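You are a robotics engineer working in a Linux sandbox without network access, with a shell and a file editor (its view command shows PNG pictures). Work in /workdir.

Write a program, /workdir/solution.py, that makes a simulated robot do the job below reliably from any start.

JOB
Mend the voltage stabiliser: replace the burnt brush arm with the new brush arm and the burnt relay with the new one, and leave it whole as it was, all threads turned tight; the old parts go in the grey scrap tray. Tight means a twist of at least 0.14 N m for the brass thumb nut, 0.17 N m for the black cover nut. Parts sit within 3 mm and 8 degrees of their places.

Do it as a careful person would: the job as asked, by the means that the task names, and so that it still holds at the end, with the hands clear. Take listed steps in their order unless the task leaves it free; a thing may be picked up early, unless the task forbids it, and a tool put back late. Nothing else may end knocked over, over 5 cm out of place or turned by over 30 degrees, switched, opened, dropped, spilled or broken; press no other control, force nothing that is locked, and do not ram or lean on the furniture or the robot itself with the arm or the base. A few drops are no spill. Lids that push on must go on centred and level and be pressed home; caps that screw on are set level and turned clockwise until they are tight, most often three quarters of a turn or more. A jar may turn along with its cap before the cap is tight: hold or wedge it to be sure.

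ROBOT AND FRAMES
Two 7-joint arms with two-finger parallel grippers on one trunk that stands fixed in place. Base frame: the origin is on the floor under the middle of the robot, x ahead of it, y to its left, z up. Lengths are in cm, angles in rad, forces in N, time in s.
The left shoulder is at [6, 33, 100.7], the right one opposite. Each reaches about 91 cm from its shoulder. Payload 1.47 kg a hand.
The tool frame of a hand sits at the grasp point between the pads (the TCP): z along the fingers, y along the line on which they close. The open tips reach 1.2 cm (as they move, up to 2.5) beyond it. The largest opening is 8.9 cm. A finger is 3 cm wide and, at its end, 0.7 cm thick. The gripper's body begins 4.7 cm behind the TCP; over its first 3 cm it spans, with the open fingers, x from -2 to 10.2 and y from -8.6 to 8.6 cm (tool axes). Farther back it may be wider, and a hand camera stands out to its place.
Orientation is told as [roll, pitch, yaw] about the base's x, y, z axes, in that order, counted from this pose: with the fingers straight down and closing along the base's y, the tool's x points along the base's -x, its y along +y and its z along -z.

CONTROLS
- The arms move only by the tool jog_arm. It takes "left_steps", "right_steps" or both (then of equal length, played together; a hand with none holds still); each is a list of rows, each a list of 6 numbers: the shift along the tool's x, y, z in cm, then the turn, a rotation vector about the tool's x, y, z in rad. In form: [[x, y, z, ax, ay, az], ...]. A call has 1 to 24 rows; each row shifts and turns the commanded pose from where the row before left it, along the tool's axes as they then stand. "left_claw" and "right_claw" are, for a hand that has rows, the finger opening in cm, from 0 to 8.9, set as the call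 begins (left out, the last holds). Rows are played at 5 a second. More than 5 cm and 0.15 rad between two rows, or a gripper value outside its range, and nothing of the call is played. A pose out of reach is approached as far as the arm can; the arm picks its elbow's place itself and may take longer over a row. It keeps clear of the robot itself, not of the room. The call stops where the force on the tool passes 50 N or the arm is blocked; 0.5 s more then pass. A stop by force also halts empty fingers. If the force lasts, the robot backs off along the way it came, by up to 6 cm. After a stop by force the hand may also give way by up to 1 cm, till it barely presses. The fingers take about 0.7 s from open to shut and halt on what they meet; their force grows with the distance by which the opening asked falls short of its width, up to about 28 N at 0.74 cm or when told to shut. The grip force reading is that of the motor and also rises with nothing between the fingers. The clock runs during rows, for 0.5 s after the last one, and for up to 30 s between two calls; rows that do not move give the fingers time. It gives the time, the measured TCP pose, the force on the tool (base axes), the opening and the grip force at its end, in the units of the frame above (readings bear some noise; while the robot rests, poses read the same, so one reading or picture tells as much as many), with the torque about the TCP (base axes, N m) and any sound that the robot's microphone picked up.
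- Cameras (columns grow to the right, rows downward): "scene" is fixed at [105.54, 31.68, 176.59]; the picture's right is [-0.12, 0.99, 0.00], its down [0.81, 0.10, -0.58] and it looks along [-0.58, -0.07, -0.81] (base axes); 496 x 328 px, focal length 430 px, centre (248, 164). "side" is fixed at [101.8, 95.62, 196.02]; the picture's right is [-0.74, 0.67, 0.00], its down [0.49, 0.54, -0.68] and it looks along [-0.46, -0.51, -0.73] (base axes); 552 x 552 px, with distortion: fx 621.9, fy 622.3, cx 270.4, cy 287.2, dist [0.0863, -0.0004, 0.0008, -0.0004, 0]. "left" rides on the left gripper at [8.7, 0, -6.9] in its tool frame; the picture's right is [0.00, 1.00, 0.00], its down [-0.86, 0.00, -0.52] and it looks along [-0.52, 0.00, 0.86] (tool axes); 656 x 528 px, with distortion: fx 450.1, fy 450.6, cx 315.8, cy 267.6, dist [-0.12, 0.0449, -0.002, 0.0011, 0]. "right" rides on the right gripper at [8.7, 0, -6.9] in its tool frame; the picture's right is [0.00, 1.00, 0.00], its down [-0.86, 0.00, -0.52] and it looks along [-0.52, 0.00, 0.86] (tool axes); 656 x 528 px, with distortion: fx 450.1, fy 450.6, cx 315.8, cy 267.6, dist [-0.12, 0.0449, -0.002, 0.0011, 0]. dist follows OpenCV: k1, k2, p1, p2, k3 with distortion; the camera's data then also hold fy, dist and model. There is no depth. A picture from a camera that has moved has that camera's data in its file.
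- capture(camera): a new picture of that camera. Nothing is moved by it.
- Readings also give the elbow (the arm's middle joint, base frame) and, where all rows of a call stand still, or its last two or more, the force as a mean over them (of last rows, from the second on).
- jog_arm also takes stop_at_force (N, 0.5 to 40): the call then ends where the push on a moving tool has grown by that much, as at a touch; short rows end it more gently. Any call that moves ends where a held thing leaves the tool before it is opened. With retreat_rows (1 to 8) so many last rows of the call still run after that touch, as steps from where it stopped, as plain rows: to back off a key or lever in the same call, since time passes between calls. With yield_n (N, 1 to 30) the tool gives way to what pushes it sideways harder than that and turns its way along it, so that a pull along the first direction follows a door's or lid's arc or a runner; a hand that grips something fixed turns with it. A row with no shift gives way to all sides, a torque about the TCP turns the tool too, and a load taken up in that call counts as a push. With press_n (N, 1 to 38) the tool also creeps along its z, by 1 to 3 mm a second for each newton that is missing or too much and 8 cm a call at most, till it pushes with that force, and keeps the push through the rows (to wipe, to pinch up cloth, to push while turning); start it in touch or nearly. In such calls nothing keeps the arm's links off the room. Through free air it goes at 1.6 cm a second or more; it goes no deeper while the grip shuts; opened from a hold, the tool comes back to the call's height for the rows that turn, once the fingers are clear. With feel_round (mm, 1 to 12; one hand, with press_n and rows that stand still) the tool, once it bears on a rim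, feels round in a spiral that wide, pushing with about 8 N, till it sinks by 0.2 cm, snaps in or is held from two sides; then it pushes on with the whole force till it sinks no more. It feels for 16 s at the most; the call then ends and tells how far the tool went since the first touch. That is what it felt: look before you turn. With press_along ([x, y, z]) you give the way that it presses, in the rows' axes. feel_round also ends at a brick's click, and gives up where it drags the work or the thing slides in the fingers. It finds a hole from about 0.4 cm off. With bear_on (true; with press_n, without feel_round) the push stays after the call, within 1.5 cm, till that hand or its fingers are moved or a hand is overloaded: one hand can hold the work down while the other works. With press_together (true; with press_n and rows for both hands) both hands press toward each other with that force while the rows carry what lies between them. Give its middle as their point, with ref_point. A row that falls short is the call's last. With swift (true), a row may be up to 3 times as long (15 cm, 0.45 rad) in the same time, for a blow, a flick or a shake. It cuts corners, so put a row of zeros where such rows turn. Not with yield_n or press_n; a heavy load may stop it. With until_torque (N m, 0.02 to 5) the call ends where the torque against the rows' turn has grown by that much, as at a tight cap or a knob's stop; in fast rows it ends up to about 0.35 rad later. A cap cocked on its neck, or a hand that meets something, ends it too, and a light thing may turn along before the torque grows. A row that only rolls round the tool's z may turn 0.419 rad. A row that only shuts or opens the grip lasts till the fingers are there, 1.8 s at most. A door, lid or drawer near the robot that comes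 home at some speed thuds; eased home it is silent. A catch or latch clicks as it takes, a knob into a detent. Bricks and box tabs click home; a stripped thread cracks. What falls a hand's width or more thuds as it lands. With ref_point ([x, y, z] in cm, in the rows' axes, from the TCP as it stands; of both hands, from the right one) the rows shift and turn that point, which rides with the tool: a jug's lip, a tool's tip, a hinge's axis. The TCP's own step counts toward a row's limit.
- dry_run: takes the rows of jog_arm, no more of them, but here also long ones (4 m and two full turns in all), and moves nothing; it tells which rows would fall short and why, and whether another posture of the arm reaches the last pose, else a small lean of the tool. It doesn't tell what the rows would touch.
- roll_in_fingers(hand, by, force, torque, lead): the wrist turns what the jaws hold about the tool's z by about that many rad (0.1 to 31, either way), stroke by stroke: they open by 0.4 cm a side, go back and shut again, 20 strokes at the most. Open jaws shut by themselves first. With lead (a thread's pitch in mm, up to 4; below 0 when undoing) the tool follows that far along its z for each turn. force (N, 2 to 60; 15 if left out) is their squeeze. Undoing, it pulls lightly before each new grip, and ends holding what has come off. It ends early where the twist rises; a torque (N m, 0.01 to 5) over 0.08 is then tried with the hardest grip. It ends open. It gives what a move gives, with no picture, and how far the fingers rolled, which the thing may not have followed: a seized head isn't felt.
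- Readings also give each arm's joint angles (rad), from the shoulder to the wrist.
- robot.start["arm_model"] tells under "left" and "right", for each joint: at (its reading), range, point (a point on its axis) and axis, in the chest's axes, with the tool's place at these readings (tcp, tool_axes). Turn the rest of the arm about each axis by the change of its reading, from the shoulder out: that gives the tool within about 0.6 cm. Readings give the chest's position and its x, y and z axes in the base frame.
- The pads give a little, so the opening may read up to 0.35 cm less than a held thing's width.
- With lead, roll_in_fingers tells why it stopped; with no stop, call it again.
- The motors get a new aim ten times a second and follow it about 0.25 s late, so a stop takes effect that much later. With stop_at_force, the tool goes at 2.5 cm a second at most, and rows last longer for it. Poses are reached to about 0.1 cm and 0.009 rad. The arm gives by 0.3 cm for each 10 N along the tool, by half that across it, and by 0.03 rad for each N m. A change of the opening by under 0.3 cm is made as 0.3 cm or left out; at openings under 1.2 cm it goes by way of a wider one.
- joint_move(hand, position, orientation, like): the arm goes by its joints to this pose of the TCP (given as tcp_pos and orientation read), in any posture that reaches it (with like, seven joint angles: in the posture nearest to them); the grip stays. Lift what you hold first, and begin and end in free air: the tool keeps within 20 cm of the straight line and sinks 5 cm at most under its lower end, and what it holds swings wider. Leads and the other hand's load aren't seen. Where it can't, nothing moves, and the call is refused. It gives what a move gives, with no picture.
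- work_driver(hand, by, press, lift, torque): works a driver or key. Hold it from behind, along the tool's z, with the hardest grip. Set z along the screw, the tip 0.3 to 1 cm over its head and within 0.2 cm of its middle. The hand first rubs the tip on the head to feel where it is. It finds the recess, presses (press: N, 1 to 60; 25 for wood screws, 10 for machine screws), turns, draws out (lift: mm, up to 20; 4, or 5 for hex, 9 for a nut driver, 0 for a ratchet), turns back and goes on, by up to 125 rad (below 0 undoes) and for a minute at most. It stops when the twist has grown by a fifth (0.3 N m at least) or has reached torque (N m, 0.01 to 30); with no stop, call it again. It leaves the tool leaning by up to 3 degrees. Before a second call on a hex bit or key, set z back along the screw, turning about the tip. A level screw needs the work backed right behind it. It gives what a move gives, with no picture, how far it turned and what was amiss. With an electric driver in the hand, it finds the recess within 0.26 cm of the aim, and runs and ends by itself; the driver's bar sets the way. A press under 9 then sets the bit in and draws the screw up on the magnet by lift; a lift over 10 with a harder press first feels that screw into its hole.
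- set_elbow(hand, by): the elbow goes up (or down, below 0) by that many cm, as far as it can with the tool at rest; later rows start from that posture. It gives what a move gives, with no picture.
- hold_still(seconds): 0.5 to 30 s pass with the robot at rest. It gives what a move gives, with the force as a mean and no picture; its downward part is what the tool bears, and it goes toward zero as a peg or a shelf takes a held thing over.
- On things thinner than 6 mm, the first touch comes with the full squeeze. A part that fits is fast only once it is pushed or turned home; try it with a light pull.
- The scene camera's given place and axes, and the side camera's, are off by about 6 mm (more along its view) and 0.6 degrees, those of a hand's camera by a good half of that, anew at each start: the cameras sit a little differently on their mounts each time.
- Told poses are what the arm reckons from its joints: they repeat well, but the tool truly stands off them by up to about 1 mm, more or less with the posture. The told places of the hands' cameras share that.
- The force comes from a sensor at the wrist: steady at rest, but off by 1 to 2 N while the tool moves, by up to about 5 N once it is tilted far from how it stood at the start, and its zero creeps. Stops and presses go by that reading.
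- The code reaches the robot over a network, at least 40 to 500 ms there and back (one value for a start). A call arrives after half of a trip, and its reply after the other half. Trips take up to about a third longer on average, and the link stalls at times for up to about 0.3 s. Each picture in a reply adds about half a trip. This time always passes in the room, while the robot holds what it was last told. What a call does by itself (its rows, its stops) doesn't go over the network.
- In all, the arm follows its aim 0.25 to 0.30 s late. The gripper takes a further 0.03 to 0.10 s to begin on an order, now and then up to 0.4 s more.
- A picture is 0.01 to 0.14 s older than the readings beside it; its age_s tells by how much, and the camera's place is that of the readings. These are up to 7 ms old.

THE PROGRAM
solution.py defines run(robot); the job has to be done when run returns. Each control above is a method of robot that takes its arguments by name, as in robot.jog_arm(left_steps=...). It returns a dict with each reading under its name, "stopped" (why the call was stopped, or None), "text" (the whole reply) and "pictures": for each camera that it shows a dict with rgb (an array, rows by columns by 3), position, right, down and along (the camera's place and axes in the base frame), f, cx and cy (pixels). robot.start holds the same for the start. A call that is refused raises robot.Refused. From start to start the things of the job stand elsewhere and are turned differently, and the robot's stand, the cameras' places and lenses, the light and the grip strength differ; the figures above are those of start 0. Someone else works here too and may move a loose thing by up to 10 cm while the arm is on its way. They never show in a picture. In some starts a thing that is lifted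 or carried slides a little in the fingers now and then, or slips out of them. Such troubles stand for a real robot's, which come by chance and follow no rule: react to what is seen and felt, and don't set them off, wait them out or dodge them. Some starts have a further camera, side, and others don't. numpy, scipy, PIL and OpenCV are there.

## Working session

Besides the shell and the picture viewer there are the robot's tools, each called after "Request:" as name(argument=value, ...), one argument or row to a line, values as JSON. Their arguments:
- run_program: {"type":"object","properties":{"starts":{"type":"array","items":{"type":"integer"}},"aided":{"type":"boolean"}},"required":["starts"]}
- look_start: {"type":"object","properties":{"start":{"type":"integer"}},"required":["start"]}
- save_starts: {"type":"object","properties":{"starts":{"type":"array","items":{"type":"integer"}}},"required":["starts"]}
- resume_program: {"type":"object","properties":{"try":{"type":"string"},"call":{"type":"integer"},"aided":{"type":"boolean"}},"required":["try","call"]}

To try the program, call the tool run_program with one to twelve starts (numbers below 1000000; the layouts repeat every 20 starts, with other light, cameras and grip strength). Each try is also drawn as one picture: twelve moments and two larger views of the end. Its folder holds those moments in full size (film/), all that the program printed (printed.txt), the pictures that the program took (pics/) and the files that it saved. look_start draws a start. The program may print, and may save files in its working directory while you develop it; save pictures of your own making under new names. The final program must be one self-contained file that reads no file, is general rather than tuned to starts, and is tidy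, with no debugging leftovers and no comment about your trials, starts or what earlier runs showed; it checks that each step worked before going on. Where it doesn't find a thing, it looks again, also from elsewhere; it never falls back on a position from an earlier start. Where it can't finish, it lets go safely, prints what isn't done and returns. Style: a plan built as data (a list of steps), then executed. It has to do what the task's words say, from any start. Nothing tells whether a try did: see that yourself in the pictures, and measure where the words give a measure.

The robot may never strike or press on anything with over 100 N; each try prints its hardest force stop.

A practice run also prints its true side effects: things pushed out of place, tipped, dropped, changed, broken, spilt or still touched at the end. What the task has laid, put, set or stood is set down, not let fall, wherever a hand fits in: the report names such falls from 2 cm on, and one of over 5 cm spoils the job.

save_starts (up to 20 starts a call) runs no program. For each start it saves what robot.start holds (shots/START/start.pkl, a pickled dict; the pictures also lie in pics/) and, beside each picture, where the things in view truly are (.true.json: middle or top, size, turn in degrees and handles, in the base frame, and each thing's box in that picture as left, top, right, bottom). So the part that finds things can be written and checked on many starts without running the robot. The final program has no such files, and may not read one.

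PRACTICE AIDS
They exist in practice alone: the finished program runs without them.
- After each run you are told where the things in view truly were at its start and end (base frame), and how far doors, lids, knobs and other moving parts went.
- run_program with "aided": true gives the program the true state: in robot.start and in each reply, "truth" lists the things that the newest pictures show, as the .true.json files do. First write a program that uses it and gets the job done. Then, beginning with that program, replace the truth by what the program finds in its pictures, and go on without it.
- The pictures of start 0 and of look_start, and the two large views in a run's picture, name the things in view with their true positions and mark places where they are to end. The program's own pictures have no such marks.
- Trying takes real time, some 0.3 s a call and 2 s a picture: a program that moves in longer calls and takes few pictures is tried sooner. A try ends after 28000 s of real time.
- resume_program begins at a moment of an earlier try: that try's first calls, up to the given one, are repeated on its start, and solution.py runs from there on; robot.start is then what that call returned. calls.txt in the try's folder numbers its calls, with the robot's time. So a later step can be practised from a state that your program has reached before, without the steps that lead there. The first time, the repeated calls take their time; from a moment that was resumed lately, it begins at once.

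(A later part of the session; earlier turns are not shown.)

```bash
cd /workdir; cat src/a_head.py src/b_vision.py
```

```text
"""Mends the voltage stabiliser: a new brush arm and a new relay, the burnt ones in the scrap tray.

The left hand does the work and measures everything by fitting edge models to the pictures of its
camera. The right hand holds the chassis down while the relay is pulled. Lengths are in cm.
"""
from collections import namedtuple
from functools import lru_cache

import cv2
import numpy as np
from scipy.ndimage import gaussian_filter1d
from scipy.spatial.transform import Rotation


class Trouble(Exception):
    """A step did not go as planned."""


# ---------------------------------------------------------------- frames and kinematics

UP = np.array([0.0, 0.0, 1.0])
DOWN = np.diag([-1.0, 1.0, -1.0])  # the tool's axes with the fingers straight down


def rot(v):
    """The rotation matrix of a rotation vector."""
    return cv2.Rodrigues(np.asarray(v, float))[0]


def rotvec(R):
    return Rotation.from_matrix(R).as_rotvec()


def rot_z(a):
    c, s = np.cos(a), np.sin(a)
    return np.array([[c, -s, 0], [s, c, 0], [0, 0, 1.0]])


def wrap(a, period=2 * np.pi):
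    return (a + period / 2) % period - period / 2


def length(v):
    return float(np.linalg.norm(v))


def unit(v):
    return np.asarray(v, float) / length(v)


class Pose:
    """A rigid frame: its origin p and its axes R."""

    def __init__(self, p, R=None):
        self.p = np.array(p, float)
        self.R = np.eye(3) if R is None else np.array(R, float)

    def __matmul__(self, other):
        if isinstance(other, Pose):
            return Pose(self @ other.p, self.R @ other.R)
        return np.asarray(other, float) @ self.R.T + self.p

    def inverse(self):
        return Pose(-self.R.T @ self.p, self.R.T)

    def shifted(self, by):
        return Pose(self.p + by, self.R)

    def raised(self, by):
        return self.shifted([0, 0, by])

    def at_height(self, z):
        return self.raised(z - self.p[2])

    def turned(self, yaw):
        """The frame after a turn about the vertical through its origin."""
        return Pose(self.p, rot_z(yaw) @ self.R)

    def nudged(self, step):
        """The frame after a shift and a turn along its own axes."""
        return Pose(self @ step[:3], self.R @ rot(step[3:]))

    def away(self, other):
        """The level distance to another frame."""
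        return length((self.p - other.p)[:2])

    @property
    def yaw(self):
        return np.arctan2(self.R[1, 0], self.R[0, 0])

    @property
    def tilt(self):
        return np.arccos(np.clip(self.R[2, 2], -1, 1))


def upright(x, y, z, yaw=0.0):
    return Pose([x, y, z], rot_z(yaw))


def pointing_down(x, y, z, yaw=0.0):
    """A tool pose with the fingers straight down; its camera looks towards `yaw`."""
    return Pose([x, y, z], rot_z(yaw) @ DOWN)


def leaning(bearing, tilt, roll=0.0):
    """Tool axes with the fingers tilted out of the vertical towards a bearing."""
    return rot_z(bearing) @ rot([0, -tilt, 0]) @ DOWN @ rot_z(roll)


class Linkage:
    """Kinematics of one arm, from the robot's own arm model."""

    def __init__(self, model, chest):
        self.at = np.array(model["at"])
        self.limits = np.array(model["range"])
        self.points = np.array(model["point"]) + chest
        self.axes = np.array(model["axis"])
        self.axes /= np.linalg.norm(self.axes, axis=1)[:, None]
        self.tcp = np.array(model["tcp"]) + chest
        self.tool = np.array(model["tool_axes"]).T
        self.shoulder = self.points[0]
        self.sign = np.sign(self.axes[0, 2])

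    def forward(self, q):
        R, t, points, axes = np.eye(3), np.zeros(3), [], []
        for p, a, d in zip(self.points, self.axes, np.asarray(q) - self.at):
            points.append(R @ p + t)
            axes.append(R @ a)
            step = rot(a * d)
            t = t + R @ (p - step @ p)
            R = R @ step
        return R @ self.tcp + t, R @ self.tool, np.array(points), np.array(axes)

    def bearing(self, p):
        return np.arctan2(p[1] - self.shoulder[1], p[0] - self.shoulder[0])

    def solve(self, pose):
        """Joint angles for a pose with the elbow up, or None where there are none."""
        p, R = pose.p, pose.R
        bearing = self.bearing(p - 24.7 * R[:, 2])
        lean = np.arctan2(R[:, 2] @ rot_z(bearing)[:, 0], -R[2, 2])
        q = np.array([self.sign * bearing, 0.3, 0, 1.9, 0, 1.1 - lean, 0])
        _, now, _, axes = self.forward(q)
        q[6] = np.arctan2(np.cross(now[:, 0], R[:, 0]) @ axes[6], now[:, 0] @ R[:, 0])
        free = [0, 1, 3, 4, 5, 6]
        for _ in range(40):
            at, now, points, axes = self.forward(q)
            error = np.r_[(p - at) / 30, cv2.Rodrigues(R @ now.T)[0].ravel()]
            if np.abs(error).max() < 5e-4:
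                q[6] = wrap(q[6])
                return q
            J = np.c_[np.cross(axes, at - points) / 30, axes][free].T
            q[free] += np.clip(np.linalg.solve(J.T @ J + 1e-4 * np.eye(6), J.T @ error), -0.4, 0.4)
            q[3] = np.clip(q[3], 0.5, 3.1)
        return None

    def ease(self, pose):
        """How far the joints stay from their limits, and the elbow from straight; below 0: out of reach."""
        q = self.solve(pose)
        if q is None:
            return -1.0
        return min((q - self.limits[:, 0]).min(), (self.limits[:, 1] - q).min(), q[3] - 0.5)


# ---------------------------------------------------------------- pictures


def ramp(value, low, high):
    return np.clip((value - low) / (high - low), 0, 1)


def cue_picture(name, rgb):
    """How much each pixel looks like a material, from 0 to 1."""
    r, g, b = cv2.split(rgb)
    total = r + g + b
    warm, yellow = (r - g) / (total + 40), (g - b) / (total + 40)
    if name == "red":
        return ramp(warm - 1.5 * np.maximum(yellow, 0), 0.02, 0.2)
    if name == "green":
        return ramp(np.minimum(-warm, yellow + 0.05), 0.03, 0.12)
    if name == "yellow":
        return ramp(np.minimum(yellow, 2 * warm + 0.16), 0.08, 0.16)
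    if name == "brown":
        return ramp(warm + yellow, 0.11, 0.19)
    if name == "cool":
        return ramp(warm + yellow, 0.06, 0.0) * ramp(-warm, 0.1, 0.05)
    if name == "white":
        return ramp(total, 180, 360) * ramp(np.abs(warm), 0.06, 0.03) * ramp(np.abs(yellow - 0.015), 0.06, 0.035)
    if name == "soot":
        return ramp(yellow, 0.04, 0.018) * ramp(warm, -0.005, 0.02) * ramp(warm, 0.14, 0.09) * ramp(total, 600, 350)
    if name == "wood":
        return ramp(warm + yellow, 0.02, 0.05) * ramp(warm, 0.2, 0.15) * ramp(total, 420, 340)
    raise KeyError(name)


def block(x, y, z, gap=np.inf):
    """Points on a box that is given by its three ranges: its corners, and more if they are too far apart."""
    lines = [np.linspace(r[0], r[-1], max(len(r), int(np.ptp(r) / gap) + 2)) for r in (x, y, z)]
    points = np.stack(np.meshgrid(*lines, indexing="ij"), -1).reshape(-1, 3)
    return points[((points == points[0]) | (points == points[-1])).any(1)]


def drum(x, y, z, radius, count=16):
    """Points on the rims of an upright cylinder."""
    a = np.arange(count) * 2 * np.pi / count
    return np.array([[x + radius * np.cos(t), y + radius * np.sin(t), h] for t in a for h in z])


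def tip_reach(opening):
    """How far the finger tips stand beyond the TCP."""
    return float(np.interp(opening, [0, 1.3, 2.3, 3.5, 5, 7, 8.9], [2.5, 2.55, 2.56, 2.5, 2.33, 1.9, 1.25]))


def finger_blocks(opening, side):
    """Convex bodies, in tool axes, that enclose one finger and its link."""
    tip, inner = tip_reach(opening), opening / 2
    pad = block((-1.6, 1.6), side * (inner + np.array([-0.03, 0.8])), (tip + 0.1, tip - 4.2))
    back = block((-1.6, 1.6), side * (inner + np.array([0.3, 1.5])), (tip - 1.2, tip - 4.2))
    joint = block((-1.9, 1.9), side * (inner + np.array([0.3, 2.3])), (tip - 3.3, tip - 4.2))
    link = block((-1.9, 1.9), side * (inner + np.array([0.3, 4.6])), (-4.7,))
    return pad, back, np.r_[joint, link]


class View:
    """One picture with its camera; `mount` corrects the camera's told place, and `gain` its colours."""

    def __init__(self, picture, mount=None, gain=1.0):
        self.rgb = np.minimum(np.asarray(picture["rgb"]) * gain, 255.0 * np.min(gain)).astype(np.float32)
        u, _, vt = np.linalg.svd(np.array([picture[k] for k in ("right", "down", "along")], float).T)
        self.told = Pose(picture["position"], u @ vt)
        self.focal = np.array([picture["f"], picture.get("fy", picture["f"])])
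        self.centre = np.array([picture["cx"], picture["cy"]])
        self.dist = np.array(picture.get("dist", np.zeros(5)), float)
        self.mount = np.zeros(6) if mount is None else mount
        self.tool = None
        self.cues = {}
        self.clear = np.zeros(self.rgb.shape[:2], np.uint8)
        self.clear[3:-3, 3:-3] = 1

    @property
    def camera(self):
        return self.told.nudged(self.mount)

    def hide(self, corners):
        """Leaves out the part of the picture that a convex body covers."""
        cv2.fillConvexPoly(self.clear, cv2.convexHull(self.project(corners).astype(np.int32)), 0)
        return self

    def hide_fingers(self, tool, opening):
        self.tool = tool
        for side in (-1, 1):
            for corners in finger_blocks(opening, side):
                self.hide(tool @ corners)
        return self

    def project(self, points, camera=None):
        camera = camera or self.camera
        local = (points - camera.p) @ camera.R
        depth = np.maximum(local[..., 2], 0.5)
        x, y = np.clip(local[..., 0] / depth, -1.3, 1.3), np.clip(local[..., 1] / depth, -1.3, 1.3)
        k1, k2, p1, p2, k3 = self.dist
        r2 = x * x + y * y
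        gain = 1 + r2 * (k1 + r2 * (k2 + r2 * k3))
        bent = [x * gain + 2 * p1 * x * y + p2 * (r2 + 2 * x * x),
                y * gain + 2 * p2 * x * y + p1 * (r2 + 2 * y * y)]
        return np.stack(bent, -1) * self.focal + self.centre

    def cue(self, name):
        """The picture of a material; "-name" gives its opposite."""
        if name not in self.cues:
            self.cues[name] = (1 - self.cue(name[1:]) if name[0] == "-"
                               else cue_picture(name, cv2.GaussianBlur(self.rgb, (0, 0), 0.8)))
        return self.cues[name]

    @staticmethod
    def sample(picture, pixels):
        grid = pixels.reshape(-1, 2).astype(np.float32)
        grid = np.pad(grid, ((0, 1024 - len(grid) % 1024), (0, 0))).reshape(-1, 1024, 2)
        values = cv2.remap(picture, grid, None, cv2.INTER_LINEAR, borderMode=cv2.BORDER_REPLICATE)
        values = values.reshape(-1, *picture.shape[2:])[:pixels.size // 2]
        return values.reshape(pixels.shape[:-1] + picture.shape[2:])

    def sees(self, pixels):
        return self.sample(self.clear, pixels) > 0

    def materials(self, cues, pixels):
        """For each sample (the last axis but one), how much its pixel looks like its material."""
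        values = np.zeros(pixels.shape[:-1])
        for cue in set(cues) - {""}:
            values[..., cues == cue] = self.sample(self.cue(cue), pixels[..., cues == cue, :])
        return values


# ---------------------------------------------------------------- edge models


class Samples:
    """Points on a thing, each with a tangent, the side that is outside, and a material.

    On an edge, the material is the one that lies inside ("": any contrast). A sample counts only
    while both its `facing` directions face the camera, and never behind one of the `solids`.
    """

    def __init__(self, *pieces, solids=()):
        self.pieces, self.solids = pieces, solids
        self.points, self.tangents, self.outward, self.facing, self.cue = (
            np.concatenate(column) for column in zip(*pieces))

    def shown(self, view, pose, shifts=np.zeros(3)):
        eye = pose.inverse() @ view.camera.p
        eyes = eye - shifts @ pose.R
        shown = True
        for facing in self.facing.swapaxes(0, 1):
            shown = shown & (eyes @ facing.T >= np.sum(self.points * facing, 1))
        for corners in self.solids:
            ends = (corners[[0, -1], None] - self.points) / (eye - self.points + 1e-9)
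            enters, leaves = ends.min(0).max(1), ends.max(0).min(1)
            shown &= (enters > leaves) | (enters < 0.01)
        return shown


def spots(cue, points, facing=0.0, also=0.0, tangent=0.0, outward=0.0):
    points = np.array(points, float)

    def each(v):
        return np.broadcast_to(np.array(v, float), points.shape)

    return (points, each(tangent), each(outward), np.stack([each(facing), each(also)], 1),
            np.array([cue] * len(points), object))


def line(a, b, gap):
    """Points between two ends, and their direction."""
    a, b = np.array(a, float), np.array(b, float)
    span = length(b - a)
    margin = min(0.12 / span, 0.2)
    return a + np.linspace(margin, 1 - margin, max(3, int(span / gap)))[:, None] * (b - a), (b - a) / span


def spokes(count, offset=0.5):
    """Level unit vectors all round."""
    a = (np.arange(count) + offset) * 2 * np.pi / count
    return np.c_[np.cos(a), np.sin(a), 0 * a]


def edge(a, b, outward, cue="", facing=0.0, gap=0.2):
    points, tangent = line(a, b, gap)
    return spots(cue, points, facing, 0.0, tangent, outward)


def rectangle(x, y, z, cue="", facing=0, gap=0.2, corner=0.0):
    """A level rectangle; with `facing` 1 only its near sides count, with -1 its far sides."""
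    (x0, x1), (y0, y1) = x, y
    sides = [((x0 + corner, y0), (x1 - corner, y0), (0, -1, 0)), ((x0 + corner, y1), (x1 - corner, y1), (0, 1, 0)),
             ((x0, y0 + corner), (x0, y1 - corner), (-1, 0, 0)), ((x1, y0 + corner), (x1, y1 - corner), (1, 0, 0))]
    return [edge((*a, z), (*b, z), out, cue, facing * np.array(out), gap) for a, b, out in sides]


def circle(x, y, z, radius, cue="", facing=0, count=32):
    """A level circle; with `facing` 1 only its near half counts, with -1 its far half."""
    out = spokes(count)
    return spots(cue, [x, y, z] + radius * out, facing * out, 0.0, np.cross(UP, out), out)


def on_face(normal, *pieces):
    """The same samples, counting only while a face is turned towards the camera."""
    return [(p, t, o, np.stack([f[:, 0], np.broadcast_to(normal, p.shape)], 1), c) for p, t, o, f, c in pieces]


def ridge(points, tangent, one, other, cue, sharp=True):
    """Samples where two faces meet: an outline while only one is in view, and a crease while both are."""
    pieces = [spots(cue, points, s * one, -s * other, tangent, one + other) for s in (1, -1)]
    return pieces + [spots("", points, one, other, tangent, one + other)] * sharp


def box_ridges(ranges, cue, gap):
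    pieces, axes = [], np.eye(3)
    for along, i, j in ((0, 1, 2), (1, 2, 0), (2, 0, 1)):
        for a, b in ((0, 0), (0, 1), (1, 0), (1, 1)):
            ends = [ranges[i][a] * axes[i] + ranges[j][b] * axes[j] + t * axes[along] for t in ranges[along]]
            pieces += ridge(*line(*ends, gap), (2 * a - 1) * axes[i], (2 * b - 1) * axes[j], cue)
    return pieces


def drum_ridges(radius, height, cue, count):
    out = spokes(count)
    pieces = ridge(radius * out, np.cross(UP, out), -UP, out, cue)
    pieces += ridge(radius * out + height * UP, np.cross(UP, out), UP, out, cue)
    for z in line(0 * UP, height * UP, 6.0 / count)[0]:
        pieces += ridge(radius * out + z, UP, spokes(count, 0), spokes(count, 1), cue, False)
    return pieces


def halo(pieces, inside, outside):
    """Marks of a material just inside the outline that some ridges make, and of its absence outside."""
    marks = []
    for points, tangents, outward, facing, cue in pieces:
        if cue[0]:
            outward = outward / np.linalg.norm(outward, axis=1)[:, None]
            marks += [(points - inside * outward, tangents, outward, facing, cue),
                      (points + outside * outward, tangents, outward, facing, "-" + cue)]
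    return marks


def trace(view, edges, pose, reach):
    """Looks across each visible edge sample for the edge in the picture.

    Gives the samples' indices, the pixels found, the normals and the edges' strengths.
    """
    pixels = view.project(pose @ edges.points)
    index = np.flatnonzero(edges.shown(view, pose) & view.sees(pixels))
    if not len(index):
        return index, np.zeros((0, 2)), np.zeros((0, 2)), np.zeros(0)
    points, pixels, cues = edges.points[index], pixels[index], edges.cue[index]
    along = view.project(pose @ (points + 0.05 * edges.tangents[index])) - pixels
    along /= np.linalg.norm(along, axis=1)[:, None] + 1e-9
    normals = along[:, ::-1] * [1, -1]
    outside = view.project(pose @ (points + 0.05 * edges.outward[index])) - pixels
    normals *= np.where(np.sum(normals * outside, 1) < 0, -1, 1)[:, None]
    offsets = np.arange(-reach - 2, reach + 2.01, 0.5)
    grid = pixels[:, None] + offsets[:, None] * normals[:, None]
    colours = sum(view.sample(view.rgb, grid + k * along[:, None]) for k in (-1.3, 0, 1.3)) / 3
    colours = gaussian_filter1d(colours, 1.2, axis=1)
    slope = np.linalg.norm(colours[:, 2:] - colours[:, :-2], axis=2)
    strength = slope / (np.linalg.norm(colours[:, 1:-1], axis=2) + 60)
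    material = np.pad(view.materials(cues, grid.swapaxes(0, 1)).T, ((0, 0), (3, 3)), mode="edge")
    merit = np.minimum(strength, 0.1) + 0.1 * strength
    merit *= np.clip(0.25 + 1.5 * (material[:, :-8] - material[:, 8:]), 0, 1)
    peak = np.zeros_like(slope, bool)
    peak[:, 1:-1] = (slope[:, 1:-1] > slope[:, :-2]) & (slope[:, 1:-1] >= slope[:, 2:])
    inner = offsets[1:-1]
    merit *= peak * (np.abs(inner) <= reach) * view.sees(grid[:, 1:-1]) / (1 + (inner / reach) ** 2)
    best = np.clip(merit.argmax(1), 1, len(inner) - 2)
    rows = np.arange(len(index))
    before, top, after = (slope[rows, best + k] for k in (-1, 0, 1))
    shift = inner[best] + 0.25 * np.clip((before - after) / np.minimum(before - 2 * top + after, -1e-6), -1, 1)
    weight = ramp(strength[rows, best], 0.008, 0.04) * (merit[rows, best] > 0)
    return index, pixels + shift[:, None] * normals, normals, weight


def fit(views, edges, pose, free=(0, 1, 5), reaches=(8, 5, 3, 2), axes=None, calibrate=False):
    """Moves an edge model onto the edges in the views.

    `free` lists the shifts (0 to 2) and turns (3 to 5) that may change, along the base's axes or
    the given ones. With `calibrate` the views' camera mount is corrected along with it.
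    Gives the pose, how well edges support it (from 0 to 1, mostly by its least certain direction),
    and the share of the samples that is visible.
    """
    free = list(free)
    axes = np.eye(3) if axes is None else axes
    count = len(free) + 6 * calibrate
    scale = np.where(np.r_[free, np.arange(6 * calibrate)] < 3, 1.0, 0.1)

    def moved(x):
        step = np.zeros(6)
        step[free] = x[:len(free)]
        return Pose(pose.p + axes @ step[:3], rot(axes @ step[3:]) @ pose.R)

    def misses(x):
        thing, gaps = moved(x), []
        for view, (index, found, normals, _) in zip(views, traces):
            camera = view.told.nudged(view.mount + (x[-6:] if calibrate else 0))
            gaps.append(np.sum(normals * (view.project(thing @ edges.points[index], camera) - found), 1))
        return np.concatenate(gaps)

    for reach in reaches:
        traces = [trace(view, edges, pose, reach) for view in views]
        strength = np.concatenate([t[3] for t in traces])
        if strength.sum() < 6:
            return pose, 0.0, 0.0
        base = misses(np.zeros(count))
        J = np.array([(misses(step) - base) / 1e-3 for step in np.diag(scale) * 1e-3]).T
        x = np.zeros(count)
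        for spread in np.geomspace(reach, max(0.5, reach / 6), 6):
            weight = strength / (1 + ((base + J @ x) / spread) ** 2) ** 2
            x = -np.linalg.solve(J.T @ (J * weight[:, None]) + 2.0 * np.eye(count), J.T @ (weight * base))
        pose = moved(x * scale)
        if calibrate:
            views[0].mount += (x * scale)[-6:]
    hits = np.minimum(2 * strength, 1) * (np.abs(base + J @ x) < 1.2)
    J = J[:, [k for k, axis in enumerate(free) if axis in (0, 1, 5)]]
    total = J.T @ J
    total += 0.01 * np.diag(np.diag(total)) + 1e-6 * np.eye(len(total))
    total[:2, :2] += 0.004 * np.trace(total[:2, :2]) * np.eye(2)
    weakest = np.linalg.eigvals(np.linalg.solve(total, J.T @ (J * hits[:, None]))).real.min()
    visible = len(hits) / sum(edges.shown(view, pose).sum() for view in views)
    return pose, 0.7 * weakest + 0.3 * hits.mean(), visible


def likeness(view, marks, pose, shifts=np.zeros((1, 3)), seen=0.0):
    """How well the materials match a thing at a pose and at shifts of it, from -1 to 1."""
    shown = marks.shown(view, pose, shifts)
    used = shown.any(0)
    shown, cues = shown[:, used], marks.cue[used]
    pixels = view.project(pose @ marks.points[used] + shifts[:, None])
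    counted = view.sees(pixels) & shown
    values = (2 * view.materials(cues, pixels) - 1) * counted
    scores = [(values[:, g].sum(1) + 0.2) / (np.maximum(counted[:, g].sum(1), seen * shown[:, g].sum(1)) + 0.5)
              for g in (cues == cue for cue in sorted(set(cues)))]
    return (np.mean(scores, 0) + np.min(scores, 0)) / 2


def best_two(values):
    """The mean of the two highest values along the first axis: a thing may be hidden in the other views."""
    return np.sort(values, 0)[-2:].mean(0)


def search(views, shape, places, turns, keep):
    """The likeliest poses of a thing, with its origin at one of the places and turned in one of the ways."""
    found = []
    for pose in turns:
        score = best_two([likeness(view, shape.marks, pose, places, 0.8) for view in views])
        found += [(score[k], pose.shifted(places[k])) for k in np.argsort(-score)[:max(8, 60 // len(turns))]]
    chosen = []
    for score, pose in sorted(found, key=lambda f: -f[0]):
        if score > 0 and all(pose.away(c) > shape.size / 4 or length(rotvec(c.R.T @ pose.R)) > 0.3 for c in chosen):
            chosen.append(pose)
        if len(chosen) == keep:
            break
    return chosen


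def headings(shape, pose):
    """A pose turned about the vertical in small steps, as far as that makes the thing look different."""
    period = shape.period if abs(pose.R[2, 2]) > 0.99 else np.pi if shape.period == 0 else 2 * np.pi
    return [pose.turned(yaw) for yaw in np.arange(0, max(period, 0.1) - 0.01, np.pi / 18)]


def ends_swapped(shape, pose, axis=UP):
    """A thing after half a turn about an axis through its middle."""
    R = rot(np.pi * axis) @ pose.R
    return Pose(pose @ shape.middle - R @ shape.middle, R)


def match(views, shape, starts, free=(0, 1, 5), slack=0.3, seen=0.3, axes=None, alike=(-0.6, 0.2)):
    """The best fit from some starting poses that are off by about `slack`, with its grade from 0 to 1.

    The grade drops where less than the share `seen` of the thing is in the pictures, and over the
    range `alike` of its likeness.
    """
    best = (None, 0.0)
    for start in starts:
        spins = shape.period == 0 and abs(start.R[2, 2]) > 0.9
        reach = np.clip(slack * views[0].focal[0] / length(views[0].camera.p - start.p), 3, 24)
        pose, share, visible = fit(views, shape.edges, start, [axis for axis in free if axis != 5 or not spins],
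                                   np.geomspace(reach, 2, 5).round(), axes)
        looks = best_two([likeness(view, shape.marks, pose)[0] for view in views])
        grade = share * min(visible / seen, 1) * ramp(looks, *alike)
        if grade > best[1] and abs(pose.p[2] - start.p[2]) < max(1.5 * slack, 1):
            best = (pose, grade)
    return best


def around(pose, by):
    """A pose and four others beside it."""
    return [pose.shifted([x, y, 0]) for x, y in ((0, 0), (by, 0), (-by, 0), (0, by), (0, -by))]


def lattice(span, step, heights=(0.0,)):
    steps = np.arange(-int(span / step), int(span / step) + 1) * step
    return np.stack(np.meshgrid(steps, steps, heights), -1).reshape(-1, 3)


def spot(view, shape, seed, span, free=(0, 1, 5), avoid=()):
    """The best fit of a thing that stands like a seed and within a span of it, away from the poses to avoid."""
    shifts = lattice(span, shape.size / 9)
    shifts = shifts[view.sees(view.project(seed.p + shifts)) | (np.linalg.norm(shifts, axis=1) < 2 * shape.size)]
    starts = search([view], shape, shifts, headings(shape, seed), 6)
    starts += [ends_swapped(shape, start) for start in starts[:3] if shape.period > np.pi]
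    starts = [start for start in starts if all(start.away(p) > 1.5 for p in avoid)]
    pose, _ = match([view], shape, starts, free, shape.size / 6, 0.7, alike=(-0.2, 0.5))
    starts = around(pose, shape.size / 12) if pose else []
    return match([view], shape, starts, free, shape.size / 12, 0.7, alike=(-0.2, 0.5))


def blobs(views, shape, places, keep=10):
    """Those of some places at which the views show a patch of a part's material and of about its size."""
    scores = []
    for view in views:
        pixels = view.project(places)
        radius = 0.5 * view.focal[0] / length(view.camera.p - places.mean(0))
        cue = view.cue(shape.cue)
        patch = cv2.GaussianBlur(cue, (0, 0), radius) - 0.8 * cv2.GaussianBlur(cue, (0, 0), 4 * radius)
        scores.append(view.sample(patch, pixels) * view.sees(pixels))
    score, chosen = best_two(scores), []
    while len(chosen) < keep and score.max() > 0.08:
        chosen.append(places[score.argmax()])
        score[np.linalg.norm(places - chosen[-1], axis=1) < 1.6] = 0
    return chosen


def hunt(views, shape, places):
    """The best fit of a part that lies on any of its sides, with its middle near one of the places."""
    near = lattice(0.8, 0.4, (-0.5, 0, 0.5))
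    places = [blob + near for blob in blobs(views, shape, places)]
    if not places:
        return None, 0.0
    turns = [Pose(-pose.R @ shape.middle, pose.R) for R in shape.rests for pose in headings(shape, Pose(0 * UP, R))]
    starts = search(views, shape, np.concatenate(places), turns, 12)
    pose, _ = match(views, shape, starts, range(6), 0.45, 0.6, alike=(-0.2, 0.5))
    return refit(views, shape, pose) if pose else (None, 0.0)


def refit(views, shape, pose):
    """The best fit near a pose, with the part's ends and faces also tried the other way round."""
    others = [ends_swapped(shape, pose, axis) for axis in pose.R.T] if shape.period else []
    return match(views, shape, around(pose, 0.2) + others, range(6), 0.3, 0.6, alike=(-0.2, 0.5))


def finger_gain(view):
    """The gain for each colour that brings the fingers in a hand's view to a neutral dark grey."""
    fingers = cv2.erode(1 - view.clear, np.ones((35, 35), np.uint8)) > 0
    pixels = view.rgb[fingers]
    return 39 / pixels[pixels.sum(1) <= np.percentile(pixels.sum(1), 70)].mean(0)


def room_view(picture):
    """A view of a fixed camera, balanced on the floor and walls."""
    pixels = np.asarray(picture["rgb"], float).reshape(-1, 3)
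    grey = pixels[(np.ptp(pixels, axis=1) < 0.2 * pixels.max(1)) & (pixels.max(1) > np.median(pixels.max(1)))]
    return View(picture, gain=[166, 166, 176] / grey.mean(0) if len(grey) else 1.0)
```

```bash
cd /workdir; cat src/c_things.py src/d_hand.py src/d_room.py
```

```text
# ---------------------------------------------------------------- the things of the job


class Shape:
    """The model of a thing. Its frame lies at its foot, with x along its long side.

    `solids` are convex sets of points that enclose it; of a part, the first is the one to be held.
    `size` is its radius, `cue` its material, and it looks the same after a turn by `period` (0: after any).
    `rests` are the ways in which a part may come to lie, and `aim` is where it is best held.
    """

    def __init__(self, edges, marks, solids, size, period, cue="", rests=(np.eye(3),), aim=None):
        self.edges, self.marks, self.solids, self.size, self.period = edges, marks, solids, size, period
        self.cue, self.rests = cue, rests
        self.points = np.concatenate(solids)
        self.low, self.high = solids[0].min(0), solids[0].max(0)
        self.middle = (self.low + self.high) / 2
        self.aim = self.middle if aim is None else np.array(aim, float)


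WALL_TOP, COVER_TOP, STUD_TOP = 8.8, 9.0, 10.2
HUB = (-2.6, 0.4)  # the middle of the coil, on the chassis
PITCH = 0.1
ON_SIDE, ON_END, ON_TOP = rot([np.pi / 2, 0, 0]), rot([0, np.pi / 2, 0]), rot([np.pi, 0, 0])


def nut_shape(radius, height, cue):
    holes = on_face(UP, circle(0, 0, height, 0.27, count=16)) + on_face(-UP, circle(0, 0, 0, 0.27, count=16))
    return Shape(Samples(*drum_ridges(radius, height, cue, 32), *holes),
                 Samples(*halo(drum_ridges(radius, height, cue, 10), 0.4, 0.45)),
                 [drum(0, 0, (0, height), radius)], 1.8, 0, cue, (np.eye(3), ON_SIDE))


def arm_shape(cue):
    body = (-0.9, 4), (-0.8, 0.8), (0, 1)
    top = on_face(UP, *rectangle((2.1, 3.8), (-0.3, 0.3), 1.02, "yellow", gap=0.12),
                  circle(0, 0, 1, 0.27, count=12), circle(1.2, 0, 1, 0.21, count=12))
    underside = on_face(-UP, circle(0, 0, 0, 0.27, count=12), circle(1.2, 0, 0, 0.21, count=12))
    strip = spots("yellow", [(2.4, 0, 1), (3, 0, 1), (3.5, 0, 1)], UP)
    return Shape(Samples(*box_ridges(body, cue, 0.2), *top, *underside),
                 Samples(*halo(box_ridges(body, cue, 1.2), 0.3, 0.6), strip),
                 [block(*body, 1), block((3, 3.7), (-0.3, 0.3), (-0.6, 0))], 2.5, 2 * np.pi, cue,
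                 (np.eye(3), ON_TOP, ON_SIDE, ON_SIDE.T, ON_END.T), (0.7, 0, 0.5))


def relay_shape(cue):
    body = (-1.4, 1.4), (-1.05, 1.05), (0, 3.3)
    return Shape(Samples(*box_ridges(body, cue, 0.17)), Samples(*halo(box_ridges(body, cue, 1), 0.35, 0.6)),
                 [block(*body, 1), block((-0.75, 0.75), (-0.3, 0.3), (-0.8, 0))], 2.4, np.pi, cue,
                 (np.eye(3), ON_SIDE, ON_END))


def tray_shape(half_x, half_y, height, cue):
    x, y = np.array([-half_x, half_x]), np.array([-half_y, half_y])
    edges = Samples(*rectangle(x, y, height, cue, -1, 0.3, 1), *rectangle(x, y, 0.1, "", 1, 0.6, 1),
                    *rectangle(x + [0.3, -0.3], y + [0.3, -0.3], height, "", 1, 0.6, 1))
    marks = Samples(*rectangle(x * 0.82, y * 0.82, height / 2, cue, gap=3),
                    *[piece for other in ("-" + cue, "wood") for z, facing in ((height, -1), (0, 1))
                      for piece in rectangle(x * 1.18, y * 1.18, z, other, facing, 3)])
    rims = [block(x, s * (half_y - np.array([0, 0.7])), (0, height)) for s in (1, -1)]
    rims += [block(s * (half_x - np.array([0, 0.7])), y, (0, height)) for s in (1, -1)]
    return Shape(edges, marks, [block(x, y, (0, 0.35)), *rims], 8.5, np.pi)


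def cover_shape():
    x, y = (-8.55, 8.55), (-6.1, 6.1)
    skirts = [edge((8.55 * e, *a), (8.55 * e, *b), out, "red", (e, 0, 0), 0.6) for e in (1, -1)
              for a, b, out in (((-6.1, 0.8), (6.1, 0.8), (0, 0, -1)), ((-6.1, 1), (-6.1, 8.5), (0, -1, 0)),
                                ((6.1, 1), (6.1, 8.5), (0, 1, 0)))]
    edges = Samples(*rectangle(x, y, COVER_TOP, "red", -1, 0.3, 0.3),
                    *rectangle(x, y, COVER_TOP, "", 1, 0.4, 0.3), *skirts)
    marks = Samples(*rectangle((-7.4, 7.4), (-5, 5), COVER_TOP, "red", gap=3),
                    *[spots("red", [(8.55 * e, -5, 2), (8.55 * e, 5, 2)], (e, 0, 0)) for e in (1, -1)],
                    spots("cool", [(-2.5, 0, 12), (0, 0, 12), (2.5, 0, 12)]),
                    *rectangle((-9.7, 9.7), (-7.2, 7.2), COVER_TOP, "-red", -1, 3),
                    spots("-red", [(a, b, COVER_TOP) for a in (-6, 0, 6) for b in (-7.2, 7.2)]))
    solids = [block((-4.2, 4.2), (-0.7, 0.7), (9.8, 12), 2), block(x, y, (WALL_TOP, COVER_TOP), 2),
              *[block((8.55 * e,), y, (0.8, COVER_TOP), 2) for e in (1, -1)]]
    return Shape(edges, marks, solids, 7.0, np.pi, "red")


def chassis_shape():
    x, sides = (-8.2, 8.2), ((-6, -5.7), (5.7, 6))
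    walls = [block(x, y, (0, WALL_TOP)) for y in sides]
    screens = walls + [block((-5.8, 0.6), (-2.8, 3.6), (0, 4.9))]
    rims = [piece for y in sides for piece in rectangle(x, y, WALL_TOP, "white", gap=0.7)]
    ends = [edge((8.19 * e, *a), (8.19 * e, *b), (e, 0, 0), "white", (-e, 0, 0), 0.45) for e in (1, -1)
            for a, b in (((-5.7, 0.84), (5.7, 0.84)), ((-5.7, 1), (-5.7, WALL_TOP)), ((5.7, 1), (5.7, WALL_TOP)))]
    board = rectangle((2.2, 7.75), (-3.2, 2.8), 1.26, "green", gap=0.4)
    coil = [circle(*HUB, 5.01, 2.88, count=40), circle(*HUB, 5.53, 1.7, "", -1)]
    marks = Samples(circle(*HUB, 5, 3.3, "brown", count=10),
                    spots("green", [(7.2, 2.2, 1.26), (5.5, 2.2, 1.26), (7.3, -2.8, 1.26)]),
                    spots("white", [(a, b, 7.5) for a in (-7, -3.5, 0, 3.5, 7) for b in (-5.69, 5.69)]),
                    *rectangle((-9.4, 9.4), (-7, 7), WALL_TOP, "-white", -1, 3), solids=screens)
    solids = [block(x, (-6, 6), (0, 0.85)), *walls, block((2.2, 7.75), (-3.2, 2.8), (0, 1.4)),
              block((3.2, 6.35), (-2, 0.4), (0, 3.3)), drum(3, 1.9, (0, 2.7), 0.45),
              drum(*HUB, (0, 5), 4.05, 24), drum(*HUB, (0, 5.55), 1.7), drum(*HUB, (0, 7.65), 0.25),
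              *[drum(7 * s, 4 * s, (0, z), r) for s in (1, -1) for z, r in ((WALL_TOP, 0.5), (STUD_TOP, 0.25))]]
    return Shape(Samples(*rims, *ends, *board, *coil, solids=screens), marks, solids, 7.0, 2 * np.pi)


BLACK_NUT = nut_shape(1.17, 1.6, "cool")
SHAPES = {"cover": cover_shape(), "chassis": chassis_shape(),
          "spares tray": tray_shape(5.5, 7, 1.6, "green"), "scrap tray": tray_shape(6.5, 5.5, 2.8, "cool"),
          "first cover nut": BLACK_NUT, "second cover nut": BLACK_NUT, "brass nut": nut_shape(1.08, 1.5, "yellow"),
          "burnt arm": arm_shape("soot"), "new arm": arm_shape("white"),
          "burnt relay": relay_shape("brown"), "new relay": relay_shape("yellow")}

# Where the parts belong on the chassis, and how far above that they first meet a stud or the socket.
Seat = namedtuple("Seat", "pose entry")
ARM_SEAT, RELAY_SEAT = Seat(upright(*HUB, 5.6), 2.05), Seat(upright(4.8, -0.8, 3.3), 0.8)
SEATS = {"cover": Seat(upright(0, 0, 0), 1.4), "brass nut": Seat(upright(*HUB, 6.6), 1.05),
         "first cover nut": Seat(upright(7, 4, COVER_TOP), 1.2),
         "second cover nut": Seat(upright(-7, -4, COVER_TOP), 1.2),
         "burnt arm": ARM_SEAT, "new arm": ARM_SEAT, "burnt relay": RELAY_SEAT, "new relay": RELAY_SEAT}

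# The blocks that the new parts stand on in their tray, in the parts' frames.
HOLDERS = {"new arm": block((-0.9, 2.7), (-1.05, 1.05), (-1, 0)),
           "new relay": block((-1.8, 1.8), (-1.4, 1.4), (-1.3, -0.8))}


# ---------------------------------------------------------------- a hand

STILL = [0.0] * 6
ARM_SPAN = 71.0  # from the shoulder to the wrist, with the elbow still bent
STROKE = 2.6  # how far the wrist rolls to either side
GIVE = 0.04  # how far the arm gives for each newton
LENS = Pose([8.7, 0, -6.9], rot([0, -0.5433, 0]) @ rot_z(np.pi / 2))  # a hand's camera in the tool's frame


class Hand:
    """One arm with its gripper and its camera."""

    def __init__(self, robot, side):
        self.robot, self.side = robot, side
        self.linkage = Linkage(robot.start["arm_model"][side], np.array(robot.start["chest position"]))
        self.mount = np.zeros(6)
        self.offset = np.zeros(3)  # from the tool's reading to where the camera's place puts the tool
        self.load = 0.0  # the width of what it holds
        self.read(robot.start)
        self.gain = finger_gain(View(robot.start["pictures"][side]).hide_fingers(self.pose, self.opening))

    def read(self, reply):
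        """Takes in a reply, and tells why its call was stopped, if it was."""
        own = {key[len(self.side) + 1:]: value for key, value in reply.items() if key.startswith(self.side + "_")}
        axes = Rotation.from_euler("xyz", own["orientation"]).as_matrix() @ DOWN
        self.pose = Pose(own["tcp_pos"] + self.offset, axes)
        self.force = np.array(own.get("mean force", own["contact_force"]))
        self.opening = own["width"]
        self.twist = self.linkage.sign * own["joint angles"][6]
        stopped = reply.get("stopped")
        if self.load and (self.opening < self.load - 0.5 or "left the tool" in (stopped or "")):
            raise Trouble("the part slipped from the fingers")
        return stopped

    def view(self):
        """A new picture, with the hand's own fingers left out."""
        view = View(self.robot.capture(camera=self.side)["pictures"][self.side], self.mount, self.gain)
        tool = view.told @ LENS.inverse()
        self.offset = self.offset + tool.p - self.pose.p
        self.pose = tool
        return view.hide_fingers(tool, self.opening)

    def overreach(self, pose):
        """By how much a pose lies beyond the arm's comfortable reach."""
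        return length(pose @ [0, 0, -24.7] - self.linkage.shoulder) - ARM_SPAN

    def within_reach(self, pose):
        """The pose, drawn towards the shoulder as far as it has to be."""
        inward = -0.25 * rot_z(self.linkage.bearing(pose.p))[:, 0]
        for _ in range(200):
            if self.overreach(pose) > 0:
                pose = pose.shifted(inward)
        return pose

    def twist_at(self, pose):
        """How far the wrist is rolled, clockwise, at a pose whose fingers point about down."""
        return wrap(self.linkage.bearing(pose.p) - np.arctan2(pose.R[0, 1] * -1, pose.R[1, 1]) + np.pi)

    def down_at(self, p, twist=0.0):
        """The pose with the fingers straight down and the wrist rolled by `twist`."""
        return pointing_down(*p, self.linkage.bearing(p) + np.pi - twist)

    def over(self, p, distance, twist=0.0):
        """The pose that points at a place from a distance, leaning outwards as far as it must to reach."""
        for tilt in np.radians(np.arange(0, 61, 5)):
            R = leaning(self.linkage.bearing(p), tilt, np.pi + twist)
            pose = Pose(p - distance * R[:, 2], R)
            if self.overreach(pose) <= 0:
                break
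        return self.within_reach(pose)

    def jog(self, rows, claw=None, **options):
        """Plays rows, and tells why they were stopped, if they were."""
        if claw is not None:
            options[self.side + "_claw"] = float(claw)
        rows = np.asarray(rows, float).tolist()
        for first in range(0, len(rows), 24):
            stopped = self.read(self.robot.jog_arm(**{self.side + "_steps": rows[first:first + 24]}, **options))
            if stopped:
                return stopped
        return None

    def way_to(self, goal, pace):
        """Poses along a straight line, with the wrist rolling the way for which it has room."""
        start = self.pose
        change = start.R.T @ goal.R
        roll = np.arctan2(change[1, 0] - change[0, 1], change[0, 0] + change[1, 1])
        if length(rotvec(change)) > 0.5:
            joints = self.linkage.solve(goal)
            twist = self.twist_at(goal) if joints is None else self.linkage.sign * joints[6]
            spin = twist - self.twist - wrap(self.linkage.bearing(goal.p) - self.linkage.bearing(start.p))
            roll = spin + wrap(roll - spin)
        swing = rotvec(change @ rot_z(-roll))
        count = int(max(length(goal.p - start.p) / pace, np.hypot(roll, length(swing)) / 0.14)) + 1
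        return [Pose(start.p + s * (goal.p - start.p), start.R @ rot(s * swing) @ rot_z(s * roll))
                for s in np.linspace(0, 1, count + 1)]

    def follow(self, way, claw=None, **options):
        steps = [a.inverse() @ b for a, b in zip(way, way[1:])]
        return self.jog([np.r_[step.p, rotvec(step.R)] for step in steps] + [STILL] * (not options), claw, **options)

    def arrive(self, way, claw=None):
        """Follows a way through free air, and makes up for a small miss of its end."""
        stopped = self.follow(way, claw)
        if not stopped and 0.4 < length(way[-1].p - self.pose.p) < 3:
            stopped = self.follow(self.way_to(way[-1], 1.0))
        if stopped or length(way[-1].p - self.pose.p) > 1.5:
            raise Trouble(f"the {self.side} hand did not get through")

    def move(self, goal, claw=None, pace=3.0):
        self.arrive(self.way_to(goal, pace), claw)

    def swing(self, goal):
        """Goes to a pose by the joints, ending with the elbow up."""
        joints = self.linkage.solve(goal)
        if joints is None:
            raise Trouble(f"the {self.side} hand cannot reach its place")
        orientation = Rotation.from_matrix(goal.R @ DOWN).as_euler("xyz")
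        if self.read(self.robot.joint_move(hand=self.side, position=(goal.p - self.offset).tolist(),
                                           orientation=orientation.tolist(), like=joints.tolist())):
            raise Trouble(f"the {self.side} hand did not get through")

    def feel(self, goal, force=3.0, pace=0.12):
        """Goes straight towards a pose until it meets something, and tells whether it did."""
        return self.follow(self.way_to(goal, pace), stop_at_force=force) is not None

    def settle(self, goal):
        """Works off what is left of the way to a pose."""
        for gain in (1.0, 0.7, 0.6):
            step = self.pose.inverse() @ goal
            turn = rotvec(step.R)
            if length(step.p) > 0.07 or length(turn) > 0.007:
                self.jog([gain * np.r_[step.p, turn]])

    def claw(self, opening):
        self.jog([STILL], opening)

    def rise(self, by):
        """A row that goes straight up."""
        return np.r_[by * self.pose.R[2], 0, 0, 0]

    def roll(self, angle, lead=0.0, then=(), **options):
        """Rolls clockwise about the fingers' axis, advancing by `lead` for each turn."""
        count = int(abs(angle) / 0.415) + 1
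        row = [0, 0, lead * angle / count / (2 * np.pi), 0, 0, angle / count]
        return self.jog([row] * count + list(then), **options)

    def press(self, force, seconds=1.0, **options):
        """Pushes straight down with a force."""
        self.jog([STILL] * int(5 * seconds), press_n=force, press_along=(-self.pose.R[2]).tolist(), **options)

    def weigh(self):
        """The upward force on the tool at rest."""
        self.jog([STILL] * 3)
        return self.force[2]

    def ease_off(self, rest):
        """Backs off until the tool bears no more than it did in free air."""
        for _ in range(3):
            push = self.force[2] - rest
            if push > 2:
                self.jog([self.rise(GIVE * (push - 1)), STILL, STILL, STILL])


# ---------------------------------------------------------------- room for the hand


class Relief:
    """The height of the bench and of what stands on it, as a map."""

    CORNER, CELL, CELLS = np.array([10.0, -70.0]), 0.1, np.array([900, 1900])

    def __init__(self, bench, solids):
        self.bench, self.solids, self.maps = bench, sorted(solids, key=lambda solid: solid[:, 2].max()), {}

    def cells(self, points):
        return np.clip((points[:, :2] - self.CORNER) / self.CELL + 0.5, 0, self.CELLS - 1).astype(np.int32)

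    def under(self, points, margin):
        """The greatest height within a margin of each point."""
        if margin not in self.maps:
            heights = self.maps[margin] = np.full(self.CELLS, self.bench, np.float32)
            for solid in self.solids:
                outline, top = cv2.convexHull(self.cells(solid)[:, ::-1].copy()), float(solid[:, 2].max())
                cv2.fillConvexPoly(heights, outline, top)
                cv2.polylines(heights, [outline], True, top, max(1, round(2 * margin / self.CELL)))
        return self.maps[margin][tuple(self.cells(points).T)]

    def gap(self, points, margin):
        """How far some points could sink before they met anything."""
        return float((points[:, 2] - self.under(points, margin)).min())

    def room(self, tool, grip):
        """How far the hand could sink at a pose, with its fingers anywhere between shut on a part and open."""
        fingers, body = hand_points(grip.width, grip.opening)
        return min(self.gap(tool @ fingers, 0.15), self.gap(tool @ body, 0.9) - 0.3)


@lru_cache(maxsize=None)
def hand_points(width, opening):
    """Points, in the tool's frame, on the fingers and on the rest of the hand."""
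    tip, inner, outer = tip_reach(width), width / 2, opening / 2
    fingers, body = [], [block((2, 10.2), (-4.5, 4.5), (-7.7, -4.7), 1.3)]
    for side in (-1, 1):
        fingers += [block((-1.5, 1.5), side * np.array([inner + 0.1, outer + out]), tip - np.array(back), 0.45)
                    for out, back in ((0.7, (0, 1.3)), (1.2, (1.3, 3.3)), (2.1, (3.3, 4.6)))]
        body += [block((-1.6, 1.6), side * np.array([inner + 1, outer + 2.6]), (-4.7, -3), 1.3),
                 block((-2, 2), side * np.array([0, outer + 3.6]), (-7.7, -4.2), 1.3)]
    body += [drum(0, 0, np.arange(-20, -7.6, 1.5), 4.8, 20)]
    return np.concatenate(fingers), np.concatenate(body)


# A way to hold a part: the tool's pose in the part's frame, the part's width there, and the opening around it.
Grip = namedtuple("Grip", "pose width opening cost")


def grip_from_above(shape, height, yaw=0.0):
    """The upright grip with the finger tips at a height on a part; its camera looks towards `yaw`."""
    width = float(np.abs(rot_z(yaw)[:2, 1]) @ (shape.high - shape.low)[:2])
    return Grip(pointing_down(*shape.aim[:2], height + tip_reach(width), yaw), width, width + 1.1, 0.0)


def pinches(shape, up):
    """The level lines along which the fingers can close on a part: direction, width and the points they may meet."""
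    extent = shape.high - shape.low
    inside = np.stack(np.meshgrid(*[np.linspace(-0.45, 0.45, 8)] * 3), -1).reshape(-1, 3) * extent
    lines = [(axis, axis @ extent, inside * (1 - axis)) for axis in np.eye(3)]
    if shape.period == 0:
        lines = [(spoke, extent[0], inside * UP) for spoke in spokes(16, 0)[:8]] + lines[2:]
    return [(axis, round(float(width), 2), np.unique(face, axis=0) + shape.middle)
            for axis, width, face in lines if abs(axis @ up) < 0.4 and width < 6]


def grips(shape, part):
    """The ways to hold a part that lies at a pose, best first."""
    up, found = part.R[2], []
    ground = (shape.solids[0] @ up).min()
    aside, depth = (a.ravel() for a in np.meshgrid([0, -0.5, 0.5, -1, 1, -1.4, 1.4],
                                                   [0.6, 0.5, 0.4, 0.28, 0.1, -0.15, -0.45]))
    for axis, width, face in pinches(shape, up):
        for y, tilt in ((y, tilt) for y in (axis, -axis) for tilt in np.radians(np.arange(-32, 65, 8))):
            z = rot(-tilt * y) @ unit(y * (y @ up) - up)
            R = np.c_[np.cross(y, z), y, z]
            local = (face - shape.aim) @ R
            covered = ((np.abs(local[:, 0] + aside[:, None]) < 1.5) & (local[:, 2] < depth[:, None])).mean(1)
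            tips = shape.aim + depth[:, None] * z - aside[:, None] * R[:, 0]
            lowest = tips @ up - 1.5 * abs(R[:, 0] @ up) - (width / 2 + 1.2) * abs(y @ up)
            cost = 2 * abs(tilt) + 3 * (1 - covered / max(covered.max(), 0.1)) + 0.5 * np.abs(aside) + 0.1 * width
            for k in np.flatnonzero((covered >= 0.24) & (lowest > ground + 0.18)):
                pose = Pose(tips[k] - tip_reach(width) * z, R)
                found += [Grip(pose, width, width + 1.1, cost[k]), Grip(pose, width, width + 0.6, cost[k] + 0.7)]
    return found


def at_rest(shape, pose):
    """A fitted pose in the form that the grips expect: a nut's axis pointing up, a near-level face level."""
    if shape.period == 0:
        if pose.R[2, 2] < 0:
            pose = ends_swapped(shape, pose, pose.R[:, 0])
        if pose.tilt > 0.01:
            x = unit(np.cross(UP, pose.R[:, 2]))
            pose = Pose(pose.p, np.c_[x, np.cross(pose.R[:, 2], x), pose.R[:, 2]])
    top = pose.R @ np.where(np.abs(pose.R[2]) == np.abs(pose.R[2]).max(), np.sign(pose.R[2]), 0)
    if top[2] < np.cos(0.09):
        return pose
    R = rot(np.cross(top, UP)) @ pose.R
    return Pose(pose @ shape.middle - R @ shape.middle, R)
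```

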